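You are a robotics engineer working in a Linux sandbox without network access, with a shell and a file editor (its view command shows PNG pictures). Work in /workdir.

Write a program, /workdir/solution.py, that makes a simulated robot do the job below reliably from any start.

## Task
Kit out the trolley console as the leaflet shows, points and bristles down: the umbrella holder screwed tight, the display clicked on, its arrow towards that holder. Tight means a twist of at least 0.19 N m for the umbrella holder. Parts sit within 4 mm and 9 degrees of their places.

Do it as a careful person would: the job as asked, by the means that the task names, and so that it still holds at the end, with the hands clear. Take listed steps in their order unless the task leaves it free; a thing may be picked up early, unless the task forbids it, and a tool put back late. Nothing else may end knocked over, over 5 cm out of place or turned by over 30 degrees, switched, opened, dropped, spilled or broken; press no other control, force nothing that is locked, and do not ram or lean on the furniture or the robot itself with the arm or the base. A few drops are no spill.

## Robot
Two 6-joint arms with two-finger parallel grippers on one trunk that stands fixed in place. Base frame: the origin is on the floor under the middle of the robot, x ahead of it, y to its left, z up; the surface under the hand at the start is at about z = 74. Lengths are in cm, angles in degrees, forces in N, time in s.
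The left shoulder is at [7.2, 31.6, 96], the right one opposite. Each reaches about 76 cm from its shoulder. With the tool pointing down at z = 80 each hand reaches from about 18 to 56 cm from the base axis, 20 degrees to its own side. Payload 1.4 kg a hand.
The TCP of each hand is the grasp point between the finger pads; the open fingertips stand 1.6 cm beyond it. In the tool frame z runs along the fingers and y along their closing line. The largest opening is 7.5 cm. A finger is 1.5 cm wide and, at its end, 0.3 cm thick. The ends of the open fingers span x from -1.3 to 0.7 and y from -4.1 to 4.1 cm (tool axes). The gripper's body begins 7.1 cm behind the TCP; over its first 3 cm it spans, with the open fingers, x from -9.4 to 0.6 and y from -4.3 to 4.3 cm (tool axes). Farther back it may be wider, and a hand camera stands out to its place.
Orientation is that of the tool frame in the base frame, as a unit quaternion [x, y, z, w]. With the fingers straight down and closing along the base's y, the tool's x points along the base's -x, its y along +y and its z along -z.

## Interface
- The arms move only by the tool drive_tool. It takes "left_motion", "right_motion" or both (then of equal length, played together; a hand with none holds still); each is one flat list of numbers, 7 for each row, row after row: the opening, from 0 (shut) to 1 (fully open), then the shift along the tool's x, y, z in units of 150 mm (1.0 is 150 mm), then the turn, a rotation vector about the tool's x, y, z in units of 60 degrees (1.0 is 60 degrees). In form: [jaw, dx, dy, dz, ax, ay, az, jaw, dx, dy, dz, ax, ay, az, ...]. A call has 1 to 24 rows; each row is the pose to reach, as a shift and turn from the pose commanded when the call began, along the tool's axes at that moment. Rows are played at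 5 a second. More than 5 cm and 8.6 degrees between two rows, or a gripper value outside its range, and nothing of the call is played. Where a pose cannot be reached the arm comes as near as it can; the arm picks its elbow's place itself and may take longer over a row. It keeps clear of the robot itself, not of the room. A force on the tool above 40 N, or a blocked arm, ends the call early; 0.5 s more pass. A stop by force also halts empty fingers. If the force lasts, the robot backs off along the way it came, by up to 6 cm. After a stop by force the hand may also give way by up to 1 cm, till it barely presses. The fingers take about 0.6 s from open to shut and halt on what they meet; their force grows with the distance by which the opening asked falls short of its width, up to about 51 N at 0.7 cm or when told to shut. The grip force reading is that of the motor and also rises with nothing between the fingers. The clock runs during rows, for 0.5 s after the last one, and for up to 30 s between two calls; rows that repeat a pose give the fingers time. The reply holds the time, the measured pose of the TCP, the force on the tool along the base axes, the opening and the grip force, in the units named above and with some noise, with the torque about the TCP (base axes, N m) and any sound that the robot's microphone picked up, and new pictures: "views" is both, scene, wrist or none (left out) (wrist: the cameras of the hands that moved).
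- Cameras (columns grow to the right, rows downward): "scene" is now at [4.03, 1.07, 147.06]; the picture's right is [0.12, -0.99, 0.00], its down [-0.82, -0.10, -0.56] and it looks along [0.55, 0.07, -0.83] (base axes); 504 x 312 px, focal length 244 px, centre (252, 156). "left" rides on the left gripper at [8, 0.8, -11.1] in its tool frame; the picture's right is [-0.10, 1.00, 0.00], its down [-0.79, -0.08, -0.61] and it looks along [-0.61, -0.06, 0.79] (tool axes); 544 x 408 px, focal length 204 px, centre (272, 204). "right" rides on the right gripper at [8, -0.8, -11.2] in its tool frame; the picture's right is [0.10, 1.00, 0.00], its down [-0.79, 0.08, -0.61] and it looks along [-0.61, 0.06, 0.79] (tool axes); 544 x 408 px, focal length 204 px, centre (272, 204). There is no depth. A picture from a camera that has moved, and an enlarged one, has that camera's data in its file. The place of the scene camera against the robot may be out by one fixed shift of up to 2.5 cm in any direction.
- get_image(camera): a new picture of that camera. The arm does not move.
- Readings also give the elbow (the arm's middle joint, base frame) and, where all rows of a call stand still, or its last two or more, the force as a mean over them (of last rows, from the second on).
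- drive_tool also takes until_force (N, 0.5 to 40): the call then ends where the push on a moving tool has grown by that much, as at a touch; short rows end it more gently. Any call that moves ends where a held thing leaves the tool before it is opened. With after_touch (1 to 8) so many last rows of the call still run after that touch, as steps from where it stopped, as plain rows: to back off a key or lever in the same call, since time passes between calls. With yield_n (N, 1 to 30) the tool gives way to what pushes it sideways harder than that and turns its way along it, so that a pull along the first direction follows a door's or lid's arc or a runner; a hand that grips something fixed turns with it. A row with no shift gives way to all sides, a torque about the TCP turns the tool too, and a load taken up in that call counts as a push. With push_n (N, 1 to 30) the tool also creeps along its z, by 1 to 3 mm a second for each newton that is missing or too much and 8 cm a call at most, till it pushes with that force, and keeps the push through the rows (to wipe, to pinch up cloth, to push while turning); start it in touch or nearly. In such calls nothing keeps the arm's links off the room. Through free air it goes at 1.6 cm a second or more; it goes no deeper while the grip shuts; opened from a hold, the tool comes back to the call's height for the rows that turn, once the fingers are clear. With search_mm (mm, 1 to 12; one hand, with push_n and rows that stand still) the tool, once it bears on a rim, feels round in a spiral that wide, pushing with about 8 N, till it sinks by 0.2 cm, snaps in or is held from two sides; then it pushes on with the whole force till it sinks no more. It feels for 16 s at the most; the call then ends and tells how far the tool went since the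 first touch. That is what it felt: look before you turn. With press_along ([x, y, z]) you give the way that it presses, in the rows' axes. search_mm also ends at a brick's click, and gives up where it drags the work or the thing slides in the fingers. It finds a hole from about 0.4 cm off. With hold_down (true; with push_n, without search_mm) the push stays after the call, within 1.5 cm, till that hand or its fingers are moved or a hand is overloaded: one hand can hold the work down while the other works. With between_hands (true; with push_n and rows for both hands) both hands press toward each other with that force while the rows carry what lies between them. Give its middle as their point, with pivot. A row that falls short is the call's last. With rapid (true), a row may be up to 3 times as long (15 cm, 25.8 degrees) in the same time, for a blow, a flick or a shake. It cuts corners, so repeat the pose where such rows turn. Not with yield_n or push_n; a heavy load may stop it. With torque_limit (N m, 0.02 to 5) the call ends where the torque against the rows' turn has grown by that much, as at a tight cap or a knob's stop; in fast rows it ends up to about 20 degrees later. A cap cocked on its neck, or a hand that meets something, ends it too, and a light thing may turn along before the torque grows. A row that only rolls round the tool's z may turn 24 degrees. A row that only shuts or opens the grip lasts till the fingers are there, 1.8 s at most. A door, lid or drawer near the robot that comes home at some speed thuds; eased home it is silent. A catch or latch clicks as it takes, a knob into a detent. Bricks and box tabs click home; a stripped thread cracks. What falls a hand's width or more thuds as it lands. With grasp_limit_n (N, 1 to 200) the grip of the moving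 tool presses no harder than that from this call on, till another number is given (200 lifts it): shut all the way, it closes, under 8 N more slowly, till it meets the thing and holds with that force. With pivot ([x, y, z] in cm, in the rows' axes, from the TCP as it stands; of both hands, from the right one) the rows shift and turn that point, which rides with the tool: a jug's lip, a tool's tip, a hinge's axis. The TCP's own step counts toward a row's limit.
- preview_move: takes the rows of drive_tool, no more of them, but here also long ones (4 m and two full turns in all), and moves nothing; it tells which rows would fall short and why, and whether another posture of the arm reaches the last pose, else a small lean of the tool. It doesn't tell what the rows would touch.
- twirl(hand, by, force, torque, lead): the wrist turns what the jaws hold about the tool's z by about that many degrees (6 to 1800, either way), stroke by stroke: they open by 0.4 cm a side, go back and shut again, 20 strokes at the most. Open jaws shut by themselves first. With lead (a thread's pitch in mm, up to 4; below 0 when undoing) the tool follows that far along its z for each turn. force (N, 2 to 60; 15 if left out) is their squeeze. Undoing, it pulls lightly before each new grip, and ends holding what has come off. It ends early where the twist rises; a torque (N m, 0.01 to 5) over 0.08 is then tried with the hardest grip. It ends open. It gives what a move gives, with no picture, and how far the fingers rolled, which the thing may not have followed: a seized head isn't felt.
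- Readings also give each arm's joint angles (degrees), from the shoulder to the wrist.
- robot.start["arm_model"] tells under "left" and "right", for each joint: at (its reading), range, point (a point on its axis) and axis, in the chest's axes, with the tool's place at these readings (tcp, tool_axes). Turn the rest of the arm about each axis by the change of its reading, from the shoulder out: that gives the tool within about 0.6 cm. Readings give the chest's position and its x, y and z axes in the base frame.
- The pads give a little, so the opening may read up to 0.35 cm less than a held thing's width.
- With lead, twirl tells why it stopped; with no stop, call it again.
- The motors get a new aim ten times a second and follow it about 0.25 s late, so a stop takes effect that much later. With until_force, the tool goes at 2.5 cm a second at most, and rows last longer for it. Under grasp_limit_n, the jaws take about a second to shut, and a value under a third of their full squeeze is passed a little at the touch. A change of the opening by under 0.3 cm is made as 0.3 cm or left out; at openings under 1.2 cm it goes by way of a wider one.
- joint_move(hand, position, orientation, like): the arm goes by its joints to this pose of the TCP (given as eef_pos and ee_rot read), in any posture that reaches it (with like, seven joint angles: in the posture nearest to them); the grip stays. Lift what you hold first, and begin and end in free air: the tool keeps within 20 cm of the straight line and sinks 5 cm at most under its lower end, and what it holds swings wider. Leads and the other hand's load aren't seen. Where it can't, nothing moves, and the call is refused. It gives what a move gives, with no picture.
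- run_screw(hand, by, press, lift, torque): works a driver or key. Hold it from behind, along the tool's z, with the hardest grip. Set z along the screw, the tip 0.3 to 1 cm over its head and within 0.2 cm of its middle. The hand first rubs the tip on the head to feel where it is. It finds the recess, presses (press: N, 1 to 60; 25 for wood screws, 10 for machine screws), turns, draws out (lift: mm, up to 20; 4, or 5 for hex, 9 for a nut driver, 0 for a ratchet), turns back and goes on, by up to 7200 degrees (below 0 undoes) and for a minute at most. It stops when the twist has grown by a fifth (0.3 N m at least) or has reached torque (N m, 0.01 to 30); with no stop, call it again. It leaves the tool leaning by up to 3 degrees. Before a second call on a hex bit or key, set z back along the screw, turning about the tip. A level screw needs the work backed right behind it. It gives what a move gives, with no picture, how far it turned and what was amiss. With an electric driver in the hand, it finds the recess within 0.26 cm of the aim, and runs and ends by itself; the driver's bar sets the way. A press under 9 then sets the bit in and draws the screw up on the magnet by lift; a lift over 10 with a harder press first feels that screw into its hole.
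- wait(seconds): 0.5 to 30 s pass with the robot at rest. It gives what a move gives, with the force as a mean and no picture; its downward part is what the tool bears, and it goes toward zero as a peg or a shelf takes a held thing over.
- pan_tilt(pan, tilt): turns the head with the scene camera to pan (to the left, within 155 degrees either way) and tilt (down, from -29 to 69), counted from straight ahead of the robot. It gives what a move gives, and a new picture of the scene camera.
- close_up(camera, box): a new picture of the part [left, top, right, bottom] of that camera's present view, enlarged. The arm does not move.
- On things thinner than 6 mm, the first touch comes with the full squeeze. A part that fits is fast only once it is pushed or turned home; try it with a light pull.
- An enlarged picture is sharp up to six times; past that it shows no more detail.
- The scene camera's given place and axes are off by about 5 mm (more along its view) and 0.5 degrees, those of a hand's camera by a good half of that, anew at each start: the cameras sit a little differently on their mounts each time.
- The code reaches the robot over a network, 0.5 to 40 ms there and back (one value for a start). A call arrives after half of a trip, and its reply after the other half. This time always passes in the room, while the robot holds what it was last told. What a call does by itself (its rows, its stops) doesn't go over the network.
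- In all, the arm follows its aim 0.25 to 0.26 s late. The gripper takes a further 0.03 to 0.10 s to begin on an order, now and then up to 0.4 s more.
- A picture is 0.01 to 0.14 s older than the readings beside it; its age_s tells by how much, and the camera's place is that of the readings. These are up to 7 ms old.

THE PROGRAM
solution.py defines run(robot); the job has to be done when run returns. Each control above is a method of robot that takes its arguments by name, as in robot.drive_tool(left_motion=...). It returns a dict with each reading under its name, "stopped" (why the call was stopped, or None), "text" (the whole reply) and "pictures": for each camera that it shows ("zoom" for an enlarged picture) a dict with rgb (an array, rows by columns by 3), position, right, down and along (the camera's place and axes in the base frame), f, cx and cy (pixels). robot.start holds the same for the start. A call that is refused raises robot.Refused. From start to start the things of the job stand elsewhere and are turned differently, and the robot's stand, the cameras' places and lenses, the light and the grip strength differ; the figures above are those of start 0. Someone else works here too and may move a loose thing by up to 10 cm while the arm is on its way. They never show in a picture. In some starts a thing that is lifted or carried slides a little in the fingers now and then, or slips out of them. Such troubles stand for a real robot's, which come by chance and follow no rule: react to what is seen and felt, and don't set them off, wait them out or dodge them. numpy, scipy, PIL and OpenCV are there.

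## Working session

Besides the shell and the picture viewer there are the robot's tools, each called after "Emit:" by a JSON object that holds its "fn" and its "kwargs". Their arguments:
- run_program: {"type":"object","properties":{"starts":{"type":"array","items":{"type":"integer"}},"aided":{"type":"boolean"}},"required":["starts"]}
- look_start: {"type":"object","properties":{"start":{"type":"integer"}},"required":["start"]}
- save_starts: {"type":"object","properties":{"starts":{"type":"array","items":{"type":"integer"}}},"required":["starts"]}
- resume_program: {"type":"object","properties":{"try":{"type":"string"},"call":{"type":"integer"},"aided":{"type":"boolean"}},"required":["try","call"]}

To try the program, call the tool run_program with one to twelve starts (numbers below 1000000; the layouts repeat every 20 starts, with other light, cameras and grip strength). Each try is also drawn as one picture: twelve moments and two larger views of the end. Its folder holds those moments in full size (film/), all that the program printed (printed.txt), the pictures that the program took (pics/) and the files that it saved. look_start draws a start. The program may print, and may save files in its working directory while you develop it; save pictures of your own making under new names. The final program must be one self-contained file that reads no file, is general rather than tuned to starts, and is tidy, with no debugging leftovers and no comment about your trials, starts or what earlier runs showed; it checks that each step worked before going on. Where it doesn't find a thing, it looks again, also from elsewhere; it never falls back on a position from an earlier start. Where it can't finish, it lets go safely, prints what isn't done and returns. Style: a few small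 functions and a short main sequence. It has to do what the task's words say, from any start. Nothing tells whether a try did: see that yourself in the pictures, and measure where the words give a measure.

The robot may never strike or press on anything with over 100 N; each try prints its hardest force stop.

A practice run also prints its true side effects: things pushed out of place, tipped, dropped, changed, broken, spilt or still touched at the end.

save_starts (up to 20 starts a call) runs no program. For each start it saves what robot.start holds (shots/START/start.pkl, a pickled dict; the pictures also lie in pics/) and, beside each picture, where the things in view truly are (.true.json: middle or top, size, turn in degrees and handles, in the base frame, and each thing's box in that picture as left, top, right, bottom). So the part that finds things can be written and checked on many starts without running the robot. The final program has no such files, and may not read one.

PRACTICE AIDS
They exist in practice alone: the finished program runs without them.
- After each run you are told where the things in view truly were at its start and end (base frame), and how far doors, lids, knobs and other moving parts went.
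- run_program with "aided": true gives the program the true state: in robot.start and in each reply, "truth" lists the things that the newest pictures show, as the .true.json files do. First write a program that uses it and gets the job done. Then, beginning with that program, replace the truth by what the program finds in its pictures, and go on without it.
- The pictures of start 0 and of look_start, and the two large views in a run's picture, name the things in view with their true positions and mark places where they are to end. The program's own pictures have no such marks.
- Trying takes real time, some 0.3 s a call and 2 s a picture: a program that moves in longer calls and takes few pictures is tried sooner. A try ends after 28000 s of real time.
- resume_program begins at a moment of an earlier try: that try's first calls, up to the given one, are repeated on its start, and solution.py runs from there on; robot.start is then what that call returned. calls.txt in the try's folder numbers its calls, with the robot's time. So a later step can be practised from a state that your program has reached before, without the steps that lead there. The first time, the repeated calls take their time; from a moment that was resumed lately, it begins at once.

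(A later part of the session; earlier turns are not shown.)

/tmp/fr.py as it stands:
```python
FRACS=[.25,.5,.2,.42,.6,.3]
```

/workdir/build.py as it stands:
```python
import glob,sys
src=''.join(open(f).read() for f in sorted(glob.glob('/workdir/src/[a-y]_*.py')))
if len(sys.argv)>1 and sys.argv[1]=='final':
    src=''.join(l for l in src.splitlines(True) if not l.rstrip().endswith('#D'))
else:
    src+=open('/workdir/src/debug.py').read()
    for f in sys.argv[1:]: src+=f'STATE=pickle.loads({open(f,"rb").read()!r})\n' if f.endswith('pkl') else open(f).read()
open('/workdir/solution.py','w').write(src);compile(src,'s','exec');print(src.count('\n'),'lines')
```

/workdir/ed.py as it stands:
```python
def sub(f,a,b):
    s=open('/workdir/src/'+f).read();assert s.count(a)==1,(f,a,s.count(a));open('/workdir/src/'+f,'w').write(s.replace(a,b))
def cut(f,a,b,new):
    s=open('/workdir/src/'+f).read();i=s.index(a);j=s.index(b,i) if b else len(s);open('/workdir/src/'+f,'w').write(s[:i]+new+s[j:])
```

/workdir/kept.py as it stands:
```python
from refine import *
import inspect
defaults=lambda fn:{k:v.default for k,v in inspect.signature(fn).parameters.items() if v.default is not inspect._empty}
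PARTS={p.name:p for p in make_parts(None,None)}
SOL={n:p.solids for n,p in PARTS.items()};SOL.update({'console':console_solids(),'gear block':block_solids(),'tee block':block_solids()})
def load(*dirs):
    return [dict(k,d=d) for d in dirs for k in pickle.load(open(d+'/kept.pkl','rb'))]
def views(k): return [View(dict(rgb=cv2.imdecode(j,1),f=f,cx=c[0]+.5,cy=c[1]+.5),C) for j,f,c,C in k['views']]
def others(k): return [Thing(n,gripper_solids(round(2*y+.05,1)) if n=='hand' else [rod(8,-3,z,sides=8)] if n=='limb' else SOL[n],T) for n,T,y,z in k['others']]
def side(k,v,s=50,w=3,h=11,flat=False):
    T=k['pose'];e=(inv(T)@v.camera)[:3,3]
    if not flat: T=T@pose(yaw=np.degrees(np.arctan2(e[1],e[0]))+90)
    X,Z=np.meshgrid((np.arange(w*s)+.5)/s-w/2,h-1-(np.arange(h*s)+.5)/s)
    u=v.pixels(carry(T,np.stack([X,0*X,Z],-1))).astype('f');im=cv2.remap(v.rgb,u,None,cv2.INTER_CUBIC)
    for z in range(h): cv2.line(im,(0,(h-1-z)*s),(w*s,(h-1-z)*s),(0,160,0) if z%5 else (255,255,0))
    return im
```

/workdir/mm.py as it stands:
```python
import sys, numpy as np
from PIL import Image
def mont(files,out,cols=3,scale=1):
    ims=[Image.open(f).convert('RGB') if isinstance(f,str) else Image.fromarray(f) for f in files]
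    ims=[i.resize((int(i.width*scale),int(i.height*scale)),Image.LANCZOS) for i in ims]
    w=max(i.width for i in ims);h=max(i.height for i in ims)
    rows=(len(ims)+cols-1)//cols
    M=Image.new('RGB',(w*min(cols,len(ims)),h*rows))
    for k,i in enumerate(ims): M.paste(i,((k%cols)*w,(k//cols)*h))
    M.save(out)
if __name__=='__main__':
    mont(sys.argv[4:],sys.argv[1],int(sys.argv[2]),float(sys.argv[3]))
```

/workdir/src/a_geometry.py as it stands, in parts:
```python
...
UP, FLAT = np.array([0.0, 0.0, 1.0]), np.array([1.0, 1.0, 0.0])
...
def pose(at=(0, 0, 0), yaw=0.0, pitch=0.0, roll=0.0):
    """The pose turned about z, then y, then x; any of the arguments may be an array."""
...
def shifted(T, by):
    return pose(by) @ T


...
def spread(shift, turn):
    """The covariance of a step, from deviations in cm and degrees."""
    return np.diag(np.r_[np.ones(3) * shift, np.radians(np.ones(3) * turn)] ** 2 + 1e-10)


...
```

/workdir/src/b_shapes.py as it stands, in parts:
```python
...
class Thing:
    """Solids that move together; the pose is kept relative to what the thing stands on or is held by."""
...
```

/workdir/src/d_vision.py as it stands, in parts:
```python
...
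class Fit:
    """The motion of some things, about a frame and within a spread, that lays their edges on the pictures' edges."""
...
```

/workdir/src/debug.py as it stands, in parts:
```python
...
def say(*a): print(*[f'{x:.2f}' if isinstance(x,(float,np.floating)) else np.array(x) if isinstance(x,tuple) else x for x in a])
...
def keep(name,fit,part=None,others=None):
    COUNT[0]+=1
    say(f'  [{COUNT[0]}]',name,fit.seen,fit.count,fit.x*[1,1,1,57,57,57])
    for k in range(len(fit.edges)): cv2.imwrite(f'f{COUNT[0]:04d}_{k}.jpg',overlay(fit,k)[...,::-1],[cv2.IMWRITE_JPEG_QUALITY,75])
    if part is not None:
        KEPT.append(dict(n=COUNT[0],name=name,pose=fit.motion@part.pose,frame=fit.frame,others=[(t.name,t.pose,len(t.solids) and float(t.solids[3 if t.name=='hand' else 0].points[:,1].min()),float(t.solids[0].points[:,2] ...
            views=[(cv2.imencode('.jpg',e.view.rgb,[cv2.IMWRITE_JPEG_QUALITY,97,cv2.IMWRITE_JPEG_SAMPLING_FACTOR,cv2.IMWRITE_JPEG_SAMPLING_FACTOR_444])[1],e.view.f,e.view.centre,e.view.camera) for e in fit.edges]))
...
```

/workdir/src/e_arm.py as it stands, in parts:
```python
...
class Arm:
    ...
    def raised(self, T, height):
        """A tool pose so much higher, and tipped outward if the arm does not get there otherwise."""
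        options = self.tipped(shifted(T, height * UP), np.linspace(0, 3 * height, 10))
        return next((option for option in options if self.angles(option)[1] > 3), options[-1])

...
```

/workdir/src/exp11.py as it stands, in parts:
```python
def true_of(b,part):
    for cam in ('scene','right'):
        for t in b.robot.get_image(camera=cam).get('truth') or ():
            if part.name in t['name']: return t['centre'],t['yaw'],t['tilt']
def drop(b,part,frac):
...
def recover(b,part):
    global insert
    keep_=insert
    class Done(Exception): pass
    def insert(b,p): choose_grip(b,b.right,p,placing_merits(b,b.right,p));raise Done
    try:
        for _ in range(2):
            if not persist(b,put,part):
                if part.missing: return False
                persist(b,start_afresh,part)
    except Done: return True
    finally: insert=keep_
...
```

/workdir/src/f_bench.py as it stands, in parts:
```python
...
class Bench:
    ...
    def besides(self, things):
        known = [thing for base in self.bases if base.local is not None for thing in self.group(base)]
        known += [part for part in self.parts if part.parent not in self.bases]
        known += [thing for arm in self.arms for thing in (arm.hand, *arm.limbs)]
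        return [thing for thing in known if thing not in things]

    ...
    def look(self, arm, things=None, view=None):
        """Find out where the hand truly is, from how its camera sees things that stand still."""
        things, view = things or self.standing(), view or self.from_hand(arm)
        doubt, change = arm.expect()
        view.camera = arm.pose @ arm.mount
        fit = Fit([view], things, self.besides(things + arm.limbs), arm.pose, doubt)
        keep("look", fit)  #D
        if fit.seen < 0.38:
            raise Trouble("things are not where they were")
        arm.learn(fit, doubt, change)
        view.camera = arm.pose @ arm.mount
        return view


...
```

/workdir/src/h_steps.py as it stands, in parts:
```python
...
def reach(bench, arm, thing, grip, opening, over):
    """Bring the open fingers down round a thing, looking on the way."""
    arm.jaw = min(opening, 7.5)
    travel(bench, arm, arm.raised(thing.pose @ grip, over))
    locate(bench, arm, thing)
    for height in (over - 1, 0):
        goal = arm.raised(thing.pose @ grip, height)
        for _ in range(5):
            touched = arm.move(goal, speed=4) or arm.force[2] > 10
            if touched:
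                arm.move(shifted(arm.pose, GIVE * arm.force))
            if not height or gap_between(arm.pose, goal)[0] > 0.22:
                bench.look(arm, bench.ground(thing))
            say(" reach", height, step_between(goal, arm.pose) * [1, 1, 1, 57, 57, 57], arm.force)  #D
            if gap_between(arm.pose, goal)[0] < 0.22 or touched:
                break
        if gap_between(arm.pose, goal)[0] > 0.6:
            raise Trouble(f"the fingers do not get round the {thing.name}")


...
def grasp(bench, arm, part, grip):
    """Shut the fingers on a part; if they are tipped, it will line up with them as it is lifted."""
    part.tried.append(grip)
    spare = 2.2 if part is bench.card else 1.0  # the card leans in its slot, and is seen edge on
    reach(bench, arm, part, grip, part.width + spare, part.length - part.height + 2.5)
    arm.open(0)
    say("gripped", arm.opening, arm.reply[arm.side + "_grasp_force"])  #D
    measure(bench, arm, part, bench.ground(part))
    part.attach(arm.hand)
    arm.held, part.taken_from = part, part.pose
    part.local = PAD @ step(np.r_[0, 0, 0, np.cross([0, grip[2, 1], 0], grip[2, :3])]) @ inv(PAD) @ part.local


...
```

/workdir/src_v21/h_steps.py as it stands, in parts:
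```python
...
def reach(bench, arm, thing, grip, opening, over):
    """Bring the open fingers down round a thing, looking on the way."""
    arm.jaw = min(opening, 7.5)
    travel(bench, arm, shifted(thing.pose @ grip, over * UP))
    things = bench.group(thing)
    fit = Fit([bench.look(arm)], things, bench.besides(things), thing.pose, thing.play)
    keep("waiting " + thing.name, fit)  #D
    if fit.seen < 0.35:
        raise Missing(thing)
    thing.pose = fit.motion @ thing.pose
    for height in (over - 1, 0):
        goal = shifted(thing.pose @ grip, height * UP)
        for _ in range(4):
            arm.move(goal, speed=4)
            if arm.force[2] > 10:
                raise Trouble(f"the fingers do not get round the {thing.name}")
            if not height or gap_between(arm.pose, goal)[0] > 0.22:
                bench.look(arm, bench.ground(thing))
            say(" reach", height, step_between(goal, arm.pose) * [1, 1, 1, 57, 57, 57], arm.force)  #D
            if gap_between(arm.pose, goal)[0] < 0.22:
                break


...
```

```bash
cd /workdir && cat > t49.py <<'E'
from kept import *
ks=load('runs/054_start186')
for k in ks:
    if k['n'] in (258,260,270,291,322):
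        v=views(k)[0];o=others(k);c=next(t for t in o if t.name=='console')
        g=[t for t in o if t.name in ('console','umbrella holder','display','score card') or 'ball' in t.name]
        rest_=[t for t in o if t not in g and t.name!='limb']+[Thing('f',SOL['laser finder'],k['pose'])]
        for label,gg in (('all',g),('nocard',[t for t in g if t.name!='score card'])):
          for d in (spread(.18,.3),spread(.4,.7),spread(.6,1.2),spread(.8,2)):
            fit=Fit([v],gg,rest_+[t for t in g if t not in gg],k['frame'],d);print(k['n'],label,round(fit.seen,2),fit.x*[1,1,1,57,57,57])
E
python3 t49.py
```

```text
258 all 0.46 [-0.01  0.   -0.01 -0.03  0.01  0.01]
258 all 0.45 [-0.01  0.01 -0.02 -0.08  0.03  0.03]
258 all 0.46 [ 0.01  0.01 -0.01 -0.05  0.08  0.03]
258 all 0.46 [-0.    0.04 -0.06 -0.31  0.12  0.04]
258 nocard 0.76 [ 0.11  0.32  0.36 -0.06  0.03 -0.12]
258 nocard 0.79 [ 0.13  0.32  0.45  0.11 -0.05 -0.12]
258 nocard 0.79 [ 0.13  0.32  0.45  0.13 -0.05 -0.14]
258 nocard 0.79 [ 0.14  0.3   0.46  0.21 -0.02 -0.17]
260 all 0.44 [-0.02  0.   -0.01 -0.02 -0.06  0.03]
260 all 0.44 [-0.03  0.01 -0.03 -0.12 -0.09  0.03]
260 all 0.45 [-0.03  0.09 -0.14 -0.69  0.13  0.04]
260 all 0.46 [-0.07  0.14 -0.21 -1.03  0.07  0.03]
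260 nocard 0.74 [ 0.07  0.31  0.34 -0.09  0.01 -0.16]
260 nocard 0.78 [ 0.1   0.31  0.42  0.12 -0.04 -0.2 ]
260 nocard 0.78 [ 0.1   0.31  0.42  0.13 -0.05 -0.21]
260 nocard 0.78 [ 0.1   0.3   0.43  0.14 -0.06 -0.21]
270 all 0.46 [-0.    0.   -0.   -0.   -0.03 -0.02]
270 all 0.46 [ 0.01  0.02 -0.02 -0.15  0.09 -0.02]
270 all 0.47 [-0.    0.07 -0.1  -0.53  0.17  0.  ]
270 all 0.48 [-0.02  0.12 -0.17 -0.92  0.23 -0.01]
270 nocard 0.76 [ 0.12  0.3   0.34 -0.05  0.13 -0.19]
270 nocard 0.83 [ 0.16  0.32  0.45  0.11 -0.01 -0.18]
270 nocard 0.83 [ 0.16  0.31  0.46  0.15 -0.01 -0.18]
270 nocard 0.83 [ 0.16  0.31  0.46  0.14 -0.01 -0.18]
291 all 0.45 [-0.    0.   -0.01 -0.02  0.01  0.  ]
291 all 0.45 [-0.01  0.01 -0.02 -0.06  0.03  0.01]
291 all 0.46 [-0.01  0.06 -0.09 -0.41  0.15  0.05]
291 all 0.47 [-0.04  0.13 -0.19 -0.95  0.19  0.03]
291 nocard 0.75 [ 0.1   0.3   0.33 -0.07  0.07 -0.14]
291 nocard 0.82 [ 0.13  0.33  0.45  0.09 -0.09 -0.1 ]
291 nocard 0.82 [ 0.14  0.33  0.46  0.1  -0.09 -0.11]
291 nocard 0.82 [ 0.14  0.33  0.46  0.1  -0.09 -0.11]
322 all 0.46 [-0.    0.   -0.01 -0.03  0.01  0.  ]
322 all 0.46 [-0.    0.01 -0.01 -0.06  0.01  0.  ]
322 all 0.47 [-0.01  0.05 -0.08 -0.38  0.13  0.04]
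322 all 0.47 [-0.03  0.11 -0.16 -0.79  0.23  0.01]
322 nocard 0.74 [ 0.09  0.29  0.32 -0.06  0.06 -0.14]
322 nocard 0.81 [ 0.14  0.31  0.48  0.23 -0.11 -0.11]
322 nocard 0.82 [ 0.14  0.31  0.49  0.25 -0.11 -0.12]
322 nocard 0.82 [ 0.15  0.31  0.49  0.26 -0.11 -0.12]
```

```bash
cd /workdir && cat > /tmp/e.py <<'E'
from ed import *
sub('f_bench.py',"""        keep("look", fit)  #D
""","""        if fit.seen < 0.65 and self.card in things:  # the card may lean the other way in its slot by now
            firm = [thing for thing in things if thing is not self.card]
            second = Fit([view], firm, self.besides(firm + arm.limbs), arm.pose, doubt)
            if second.seen > fit.seen + 0.1: say("   NOCARD", fit.seen, second.seen, second.x - fit.x)  #D
            fit = second if second.seen > fit.seen + 0.1 else fit
        keep("look", fit)  #D
""")
E
PYTHONPATH=. python3 /tmp/e.py; echo 'FRACS=[.3,.45,.22,.55,.38]' > /tmp/fr.py; python3 build.py runs/043_start135/cp375.pkl /tmp/fr.py src/exp11.py
```

```text
1849 lines
```

Emit:
{"fn": "resume_program", "kwargs": {"try": "043_start135", "call": 375, "aided": true}}

```text
start 135: the program ran to its end; ended at 765 s after 232 calls; force stops 0; side effects: none; picture: runs/055_start135/film.png
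truly, at the start (base frame, cm): trolley console middle [65.5, -4.0, 76.4], turned -20.0 degrees; match ball middle [63.9, 21.6, 78.0], turned -176.0 degrees; match ball middle [63.0, 33.9, 78.0], turned -126.0 degrees; match ball middle [63.5, 27.8, 78.0], turned -76.0 degrees; long tee middle [46.3, 33.2, 77.9], turned -86.0 degrees; long tee middle [46.8, 24.4, 77.9], turned -86.0 degrees; long tee middle [51.0, 29.1, 77.9], turned -86.0 degrees; short tee middle [46.6, 28.8, 77.1], turned -86.0 degrees; short tee middle [50.7, 33.5, 77.1], turned -86.0 degrees; marker pen middle [51.6, 20.3, 79.2], turned -86.0 degrees; marker chip middle [56.4, 31.9, 76.4], turned -86.0 degrees; groove cleaner middle [53.1, -31.0, 78.9], turned -89.0 degrees; laser finder middle [64.7, -27.1, 81.5], turned -89.0 degrees; score card middle [71.9, -34.8, 79.9], turned -89.0 degrees; distance display middle [54.2, -37.0, 77.2], turned -89.0 degrees; umbrella holder middle [61.5, -36.9, 81.1], turned -89.0 degrees
truly, at the end (base frame, cm): trolley console middle [46.9, -4.2, 76.4], turned -95.0 degrees; match ball middle [42.5, 6.4, 78.1], turned 175.0 degrees; match ball middle [47.8, 6.1, 78.1], turned -149.0 degrees; match ball middle [53.3, 5.5, 78.1], turned -173.0 degrees; long tee middle [46.3, 33.2, 77.9], turned -86.0 degrees; long tee middle [46.8, 24.4, 77.9], turned -86.0 degrees; long tee middle [47.1, 20.0, 77.9], turned -86.0 degrees; long tee middle [51.0, 29.1, 77.9], turned -86.0 degrees; score pencil middle [51.3, 24.8, 78.9], turned -86.0 degrees; marker pen middle [51.6, 20.3, 79.2], turned -86.0 degrees; marker chip middle [57.0, 22.9, 76.4], turned -86.0 degrees; marker chip middle [56.4, 31.9, 76.4], turned -86.0 degrees; pitch fork middle [37.9, -24.3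, 78.2], turned -93.0 degrees; groove cleaner middle [37.8, -29.2, 78.9], turned -94.0 degrees; laser finder middle [50.7, -33.5, 78.3], turned -132.0 degrees; score card middle [53.6, -6.1, 80.3], turned -95.0 degrees
```

```bash
cd /workdir && cp final_v44.py solution.py; W=90 ./rc 135 055 | grep -v "merit -1" | uniq | head -90; ./lg 135 055 | grep NOCARD; python3 mm.py /tmp/a.jpg 3 1.0 $(ls runs/055_start135/s0*.jpg | tail -12)
```

```text
laser finder heading 180 lean 8.00 merit 126.59 0 3.50
gripped 3.71 55.20
DROP at [46.52 -24.21 84.57] .98
FELL None
===== fallen call 399 clock 589.60
 sought 5 [45.47 -24.54 5.1] [. . 1.] [-46 -60 -56 -28 -75 -72 -37 -19 -15 -55 -25 -67 -45
 sought 54.07 [39.31 -19.38 79.03] [-.9 .44 .04] [-27 -46 -60 -68 -76 -75 -40 -67 -45 -58 
laser finder heading 270 lean -50.00 merit 185.48 0 3.50
home [-. -. 1.] -45.00 188.75
Trouble: the fingers do not get round the laser finder
laser finder heading 90 lean 50.00 merit 193.05 0 3.50
home [-. . 1.] -.00 200.00
gripped .00 41.70
Trouble: the laser finder is not where it was
 sought 34.32 [43.72 -20.45 78.54] [.92 -.38 -.07] [-35 -66 -53 -55 -48 -77 -16 -34 -103 -
laser finder heading 270 lean 74.00 merit 179.01 0 3.50
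home [-. -. 1.] -105.00 173.75
Trouble: the fingers do not get round the laser finder
laser finder heading 270 lean 82.00 merit 173.44 0 3.50
home [. -. 1.] 150.00 162.50
Trouble: the laser finder is not where it was
 File "solution.py", line 1797, in run
 File "solution.py", line 1847, in run
 ok=recover(b,part);say('RECOVERED',ok,true_of(b,part),part.middle,yaw_of(part.pose));snap
 File "solution.py", line 1752, in say
ValueError: setting an array element with a sequence. The requested array has an inhomogen
real 245.50 cpu 93.28 pics 183
```

```bash
cd /workdir && ./lg 135 055 | awk '/===== fallen/{f=1} f' | cut -c1-230 | grep -vE "confirm|refind|raised|seated" | head -90
```

```text
===== fallen call 399 clock 589.60
 sought 5 [45.47 -24.54 5.1] [. . 1.] [-46 -60 -56 -28 -75 -72 -37 -19 -15 -55 -25 -67 -45 -58 -15 -29 -66 -34 -28 -19 -48 -28 -19 -48 -51 -76 -76 -88 -95 -104 -31 -4 -30]
 sought 54.07 [39.31 -19.38 79.03] [-.9 .44 .04] [-27 -46 -60 -68 -76 -75 -40 -67 -45 -58 -55 -17 -28 -46 -44 -49 -75 -68 -76 -50 -40 -72 -45 -5 -72 -53 -92 -54 -119 -107 25 -1 54]
laser finder heading 270 lean -50.00 merit 185.48 0 3.50
home [-. -. 1.] -45.00 188.75
route 1 52.16 [3.5 3.5 3.5 3.5 3.5 3.5 3.5 3.5 1.81 1.34]
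 [227] look .74 980 [-.08 -.08 -.06 -.13 .14 .39]
 [228] look .59 728 [-.03 -.01 -.02 .09 .15 -.08]
 wider .82 .83
 [229] waiting laser finder .83 524 [.01 -.11 -.05 -1.65 -.38 .2]
 reach 4.20 [-. -.01 -.11 -.36 .12 .17] [.6 .2 1.5]
 [230] look .67 892 [.03 -.2 -.04 .1 .12 .22]
 reach 0 [-1.5 1.5 -.01 -3.03 -2.66 .66] [-1.2 2.6 9.]
 [231] look .67 890 [-.13 .11 -.07 -.2 -.14 .]
 reach 0 [-1.53 1.54 -.12 -3.5 -3.06 .68] [.8 .9 -3.1]
Trouble: the fingers do not get round the laser finder
 TRUTH laser finder [42.8, -19.9, 79.1] -118.00 87
route 1 98.27 [.32 1.28 3.5 3.5 3.5 3.5 3.5 3.5 3.5 3.5]
laser finder heading 90 lean 50.00 merit 193.05 0 3.50
home [-. . 1.] -.00 200.00
route 1 81.80 [3.5 3.5 3.5 3.5 3.5 3.5 3.5 3.15 1.48 1.06]
 [232] look .65 1365 [-.01 .07 -.3 .34 .09 .52]
 [233] look .62 813 [.06 .01 -.02 -.01 -.17 -.06]
 wider .08 .44
 [234] waiting laser finder .44 567 [1.25 .21 .67 1.05 3.25 3.91]
 reach 4.20 [-.01 . .06 .03 .29 -.16] [-1.9 -3.4 2.2]
 [235] look .68 940 [-.13 .03 -.02 .17 -.02 .01]
 reach 0 [.14 .04 -.15 -.2 .11 -.02] [-.1 .5 1.9]
gripped .00 41.70
Trouble: the laser finder is not where it was
 TRUTH laser finder [43.6, -20.9, 79.0] -112.00 88
route 1 157.99 [-.87 -.17 1.86 3.5 3.5 3.5 3.5 3.5 3.5 3.5]
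 sought 34.32 [43.72 -20.45 78.54] [.92 -.38 -.07] [-35 -66 -53 -55 -48 -77 -16 -34 -103 -41 -45 -32 -43 -39 -59 -49 -26 -73 -11 -28 -6 -18 -18 -44 -43 -58 -63 -82 -92 -102 34 34 -3]
laser finder heading 270 lean 74.00 merit 179.01 0 3.50
home [-. -. 1.] -105.00 173.75
route 1 46.74 [3.5 3.5 3.5 3.5 3.5 3.5 3.5 3.5 2.04 1.91]
 [286] look .67 1180 [.23 .01 .07 .36 .72 -.14]
 [287] look .67 875 [-.03 .02 -.01 .09 .17 -.]
 wider .81 .70
 [288] waiting laser finder .81 170 [.09 .05 -.36 -.63 .51 -.49]
 reach 4.20 [-.16 .09 -.07 -.22 -.16 -.08] [-9.6 -.3 .1]
 [289] look .62 1137 [.08 -.03 -.01 .2 .13 -.04]
 reach 0 [1.74 .38 -1.39 -.78 4.01 1.52] [-5. -.2 .5]
Trouble: the fingers do not get round the laser finder
route 1 61.18 [.8 .9 2.42 3.5 3.5 3.5 3.5 3.5 3.5 3.5]
laser finder heading 270 lean 82.00 merit 173.44 0 3.50
home [. -. 1.] 150.00 162.50
route 1 47.39 [3.5 3.5 3.5 3.5 3.5 3.5 3.5 3.5 1.86 1.74]
 [290] look .73 1108 [.01 .04 .06 .02 .16 -.11]
 [291] look .71 895 [-.04 -.01 .02 -.04 .18 -.]
 wider .09 .06
 [292] waiting laser finder .06 405 [-.13 .07 -.2 -2.29 -2.42 -.99]
Trouble: the laser finder is not where it was
 TRUTH laser finder [50.7, -33.5, 78.3] -132.00 91
Traceback (most recent call last):
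 File "solution.py", line 1797, in run
 try: fn(robot)
 ~~^^^^^^^
 File "solution.py", line 1847, in run
 ok=recover(b,part);say('RECOVERED',ok,true_of(b,part),part.middle,yaw_of(part.pose));snapshot(b);checkpoint(b,'up')
 ~~~^^^^^^^^^^^^^^^^^^^^^^^^^^^^^^^^^^^^^^^^^^^^^^^^^^^^^^^^^^^^^^
 File "solution.py", line 1752, in say
 def say(*a): print(*[f'{x:.2f}' if isinstance(x,(float,np.floating)) else np.array(x) if isinstance(x,tuple) else x for x in a])
 ~~~~~~~~^^^
ValueError: setting an array element with a sequence. The requested array has an inhomogeneous shape after 1 dimensions. The detected shape was (3,) + inhomogeneous part.

real 245.50 cpu 93.28 pics 183
 
```

View /tmp/a.jpg

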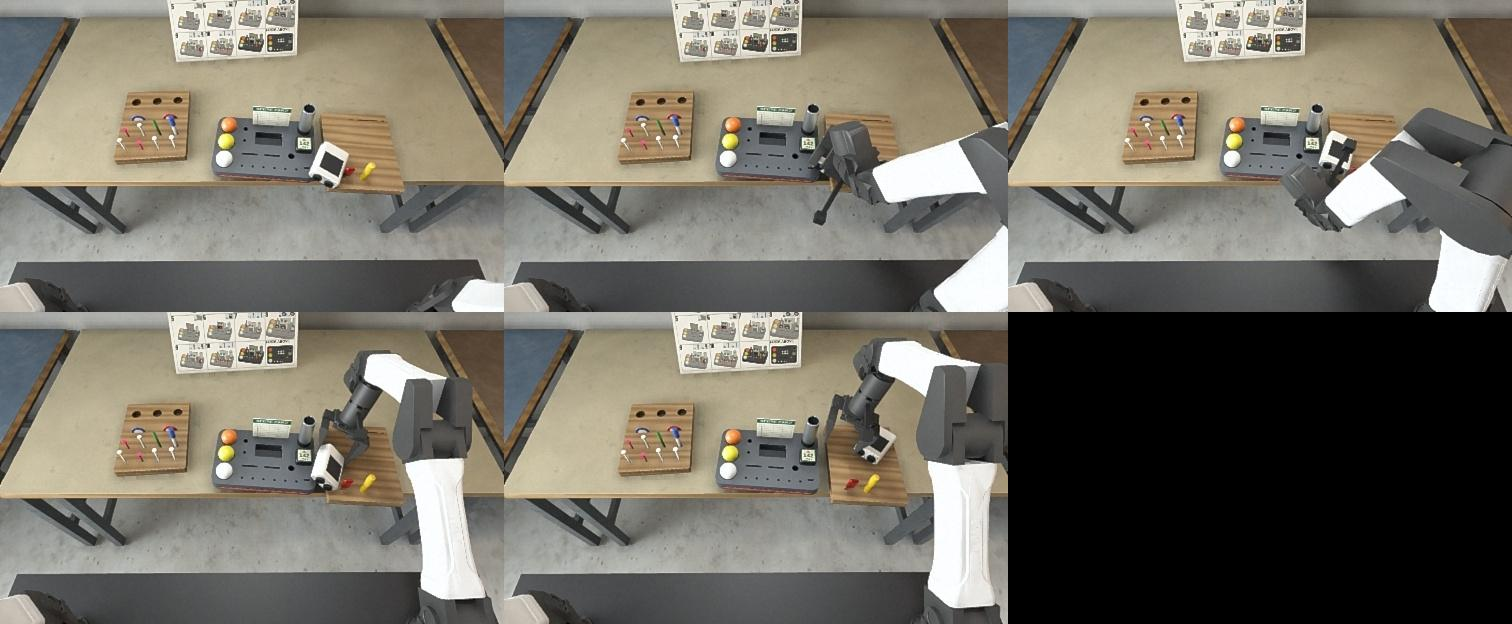

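```bash
cd /workdir && cat > /tmp/e.py <<'E'
from ed import *
sub('h_steps.py',"""    for height in (over - 1, 0):
        goal = arm.raised(thing.pose @ grip, height)
""","""    across = thing.pose[:3, :3] @ (grip[:3, 1] * FLAT) * (thing.parent is None)  # a loose thing may lie tilted
    for height in (over - 1, 0):
        goal = shifted(arm.raised(thing.pose @ grip, height), -height * across[2] * across)
""")
sub('h_steps.py',"""    part.tried.append(grip)
""","""    part.tried.append(grip)
    part.missing = part.parent is None  # a grasp that fails may have shifted a loose part
""")
sub('h_steps.py',"    arm.held, part.taken_from = part, part.pose\n","    arm.held, part.taken_from, part.missing = part, part.pose, False\n")
sub('exp11.py',"return t['centre'],t['yaw'],t['tilt']","return [t['centre'],t['yaw'],t['tilt']]")
sub('exp11.py',"if part.missing: return False","if part.vain_searches: return False")
sub('exp11.py',"for _ in range(2):","for _ in range(4):")
E
PYTHONPATH=. python3 /tmp/e.py; echo 'FRACS=[0,.45,.22,.55,.38]' > /tmp/fr.py; python3 build.py runs/055_start135/cp399.pkl /tmp/fr.py src/exp11.py
```

```text
1851 lines
```

Emit:
{"fn": "resume_program", "kwargs": {"try": "055_start135", "call": 399, "aided": true}}

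```text
start 135: the program ran to its end; ended at 1936 s after 1889 calls; force stops 0; side effects: tc finder on the floor; picture: runs/056_start135/film.png
truly, at the start (base frame, cm): trolley console middle [65.5, -4.0, 76.4], turned -20.0 degrees; match ball middle [63.9, 21.6, 78.0], turned -176.0 degrees; match ball middle [63.0, 33.9, 78.0], turned -126.0 degrees; match ball middle [63.5, 27.8, 78.0], turned -76.0 degrees; long tee middle [46.3, 33.2, 77.9], turned -86.0 degrees; long tee middle [46.8, 24.4, 77.9], turned -86.0 degrees; long tee middle [51.0, 29.1, 77.9], turned -86.0 degrees; short tee middle [46.6, 28.8, 77.1], turned -86.0 degrees; short tee middle [50.7, 33.5, 77.1], turned -86.0 degrees; marker pen middle [51.6, 20.3, 79.2], turned -86.0 degrees; marker chip middle [56.4, 31.9, 76.4], turned -86.0 degrees; groove cleaner middle [53.1, -31.0, 78.9], turned -89.0 degrees; laser finder middle [64.7, -27.1, 81.5], turned -89.0 degrees; score card middle [71.9, -34.8, 79.9], turned -89.0 degrees; distance display middle [54.2, -37.0, 77.2], turned -89.0 degrees; umbrella holder middle [61.5, -36.9, 81.1], turned -89.0 degrees
truly, at the end (base frame, cm): trolley console middle [46.9, -4.2, 76.4], turned -95.0 degrees; match ball middle [42.5, 6.4, 78.1], turned 175.0 degrees; match ball middle [47.8, 6.1, 78.1], turned -149.0 degrees; match ball middle [53.3, 5.5, 78.1], turned -173.0 degrees; long tee middle [46.3, 33.2, 77.9], turned -86.0 degrees; long tee middle [46.8, 24.4, 77.9], turned -86.0 degrees; long tee middle [47.1, 20.0, 77.9], turned -86.0 degrees; long tee middle [51.0, 29.1, 77.9], turned -86.0 degrees; short tee middle [46.5, 28.8, 77.1], turned -86.0 degrees; short tee middle [50.7, 33.5, 77.1], turned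 -86.0 degrees; score pencil middle [51.3, 24.8, 78.9], turned -86.0 degrees; marker pen middle [51.6, 20.3, 79.2], turned -86.0 degrees; marker chip middle [57.0, 22.9, 76.4], turned -86.0 degrees; marker chip middle [56.4, 31.9, 76.4], turned -86.0 degrees; pitch fork middle [37.9, -24.1, 78.2], turned -93.0 degrees; groove cleaner middle [37.8, -29.2, 78.9], turned -91.0 degrees
```

```bash
cd /workdir && cp final_v44.py solution.py; W=90 ./rc 135 056 | grep -v "merit -1" | uniq | head -90; ./lg 135 056 | grep NOCARD; python3 mm.py /tmp/a.jpg 3 1.0 $(ls runs/056_start135/s0*.jpg | tail -12)
```

```text
 sought 5 [45.47 -24.54 5.1] [. . 1.] [-45 -60 -28 -55 -74 -70 -35 -19 -15 -55 -67 -25 -45
 sought 5 [45.47 -24.54 5.1] [. . 1.] [-27 -46 -59 -67 -77 -76 -38 -66 -45 -12 -55 -54 -26
 sought 5 [45.47 -24.54 5.1] [. . 1.] [-50 -69 -70 -65 -68 -78 -28 -26 -33 -45 -27 -34 -35
 sought 46.59 [39.2 -19.31 79.24] [-.9 .44 .05] [-29 -44 -55 -48 -70 -92 -17 -13 -37 -78 -
laser finder heading 270 lean 50.00 merit 182.40 0 3.50
home [. -. 1.] -90.00 177.50
gripped 7.16 54.60
 set down [-.08 .18 .01 .53 .34 .01] [6. -3.2 -.2]
laser finder heading 180 lean 8.00 merit 126.25 0 3.50
RECOVERED True [[49.5, -26.0, 81.5], 177.0, 0] [48.94 -25.26 81.39] 177.25
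===== up call 623 clock 757.30
laser finder heading 180 lean 8.00 merit 126.25 0 3.50
gripped 3.71 55.00
DROP at [47.37 -18.51 89.51] .99
 TEXT 636 heard: thud
FELL None
===== fallen call 648 clock 787.40
 sought 57.50 [49.86 -26.35 78.28] [.2 -.98 -.01] [-57 -94 -87 -71 -84 -81 -42 -71 -57 -45
laser finder heading 90 lean 58.00 merit 201.76 0 3.50
home [-. . 1.] .00 200.00
gripped 7.13 54.40
 set down [.17 .03 .02 -.24 -.09 .19] [-1.8 -1.2 3.]
laser finder heading 180 lean 15.00 merit 125.54 0 3.50
RECOVERED True [[49.6, -26.1, 81.5], -94.0, 0] [48.93 -25.29 81.53] -93.76
===== up call 730 clock 854.70
laser finder heading 180 lean 15.00 merit 125.54 0 3.50
gripped 3.71 54.80
DROP at [47.68 -25.79 83.42] .99
FELL None
===== fallen call 759 clock 894.00
 sought 51.81 [52.41 -21.83 78.28] [.98 .17 .01] [-51 -88 -92 -51 -87 -74 -25 -49 -33 -60 
laser finder heading 90 lean 90.00 merit 167.38 4 0
home [-. -1. -.] -105.00 150.00
Trouble: the fingers do not get round the laser finder
 sought 45.54 [52.36 -21.85 78.29] [.99 .17 .] [-53 -88 -63 -59 -29 -89 -25 -32 -14 -62 -8
laser finder heading 90 lean 90.00 merit 160.16 4 0
home [-. -1. -.] -105.00 150.00
Trouble: the fingers do not get round the laser finder
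 sought 51.49 [52.41 -21.91 78.28] [.99 .17 .01] [-52 -85 -91 -63 -58 -29 -31 -33 -14 -59 
laser finder heading 90 lean 90.00 merit 155.34 4 0
home [-. -1. -.] -105.00 150.00
gripped 7.13 55.10
 set down [.01 -.1 .01 .17 .23 -.52] [2.9 -.5 -1.1]
laser finder heading 90 lean 50.00 merit 204.88 0 3.50
home [-. . 1.] -.00 200.00
gripped 7.13 54.60
 set down [-.13 .24 .01 .15 .09 .28] [.5 -.9 -1.3]
laser finder heading 180 lean 22.00 merit 123.50 0 3.50
RECOVERED True [[49.9, -25.8, 81.5], -94.0, 0] [49.18 -25.07 81.56] -93.37
===== up call 1028 clock 1117.00
laser finder heading 180 lean 22.00 merit 123.50 0 3.50
gripped 3.71 55.10
DROP at [40.95 -12.77 83.96] .98
FELL None
===== fallen call 1058 clock 1158.40
 sought 94.43 [41.21 -12.03 82.71] [-.02 . 1.] [94 79 -37 -27 -59 -76 -49 -74 -50 -25 -46 
laser finder heading 180 lean 30.00 merit 122.16 0 3.50
RECOVERED True [[41.9, -12.7, 82.7], -108.0, 0] [41.21 -12.03 82.71] -107.87
===== up call 1110 clock 1158.40
laser finder heading 180 lean 30.00 merit 122.16 0 3.50
gripped 3.71 55.30
DROP at [42.86 -10.49 83.81] 1.00
 TEXT 1124 heard: thud
FELL None
===== fallen call 1136 clock 1221.20
 sought 5 [42.7 -10.64 5.1] [. . 1.] [-40 -80 -53 -70 -64 -98 -19 -75 -70 -35 -93 -51 -41 
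 sought 5 [42.7 -10.64 5.1] [. . 1.] [-67 -91 -75 -59 -41 -69 -35 -37 -73 -74 -61 -39 -26 
 sought 5 [42.7 -10.64 5.1] [. . 1.] [-50 -69 -70 -65 -67 -81 -29 -26 -33 -46 -28 -35 -35 
 sought 5 [42.7 -10.64 5.1] [. . 1.] [-75 -115 -97 -131 -139 -89 -37 -76 -76 -82 -52 -51 -
 sought 5 [42.7 -10.64 5.1] [. . 1.] [-52 -49 -38 -64 -41 -41 -37 -46 -47 -55 -49 -32 -28 
 sought 5 [42.7 -10.64 5.1] [. . 1.] [-42 -47 -39 -47 -39 -55 -42 -46 -43 -23 -29 -21 -20 
 sought 5 [42.7 -10.64 5.1] [. . 1.] [-58 -91 -69 -66 -67 -68 -33 -32 -33 -40 -43 -33 -41 
 sought 5 [42.7 -10.64 5.1] [. . 1.] [-114 -126 -170 -126 -152 -122 -42 -77 -111 -37 -78 -
Trouble: the laser finder is not where it was
 sought 5 [42.7 -10.64 5.1] [. . 1.] [-39 -81 -53 -69 -65 -55 -19 -74 -65 -35 -91 -50 -42 
 sought 5 [42.7 -10.64 5.1] [. . 1.] [-68 -92 -76 -59 -41 -68 -36 -38 -68 -73 -57 -39 -26 
 sought 5 [42.7 -10.64 5.1] [. . 1.] [-50 -69 -69 -65 -68 -62 -29 -27 -33 -45 -28 -35 -35 
 sought 5 [42.7 -10.64 5.1] [. . 1.] [-76 -116 -98 -130 -139 -90 -37 -76 -76 -51 -83 -52 -
 sought 5 [42.7 -10.64 5.1] [. . 1.] [-52 -51 -38 -64 -50 -41 -38 -46 -46 -56 -37 -48 -27 
 sought 5 [42.7 -10.64 5.1] [. . 1.] [-42 -47 -42 -47 -39 -56 -42 -45 -44 -23 -29 -21 -20 
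 sought 5 [42.7 -10.64 5.1] [. . 1.] [-58 -90 -69 -66 -67 -68 -33 -33 -33 -40 -43 -41 -39 
 sought 5 [42.7 -10.64 5.1] [. . 1.] [-110 -115 -123 -153 -93 -116 -43 -40 -51 -82 -108 -1
Trouble: the laser finder is not where it was
 sought 5 [42.7 -10.64 5.1] [. . 1.] [-39 -81 -58 -69 -66 -51 -75 -66 -19 -36 -92 -50 -42 
 sought 5 [42.7 -10.64 5.1] [. . 1.] [-68 -91 -74 -59 -67 -41 -34 -38 -68 -73 -60 -39 -26 
 sought 5 [42.7 -10.64 5.1] [. . 1.] [-50 -69 -69 -65 -81 -66 -29 -27 -33 -45 -28 -34 -34 
 sought 5 [42.7 -10.64 5.1] [. . 1.] [-77 -116 -97 -132 -138 -90 -38 -75 -100 -83 -51 -51 
 sought 5 [42.7 -10.64 5.1] [. . 1.] [-52 -49 -38 -64 -40 -41 -38 -46 -47 -54 -37 -49 -28 
 sought 5 [42.7 -10.64 5.1] [. . 1.] [-42 -47 -43 -47 -39 -56 -42 -45 -43 -22 -29 -34 -20 
 sought 5 [42.7 -10.64 5.1] [. . 1.] [-59 -91 -69 -67 -67 -67 -33 -33 -33 -41 -44 -41 -41 
```

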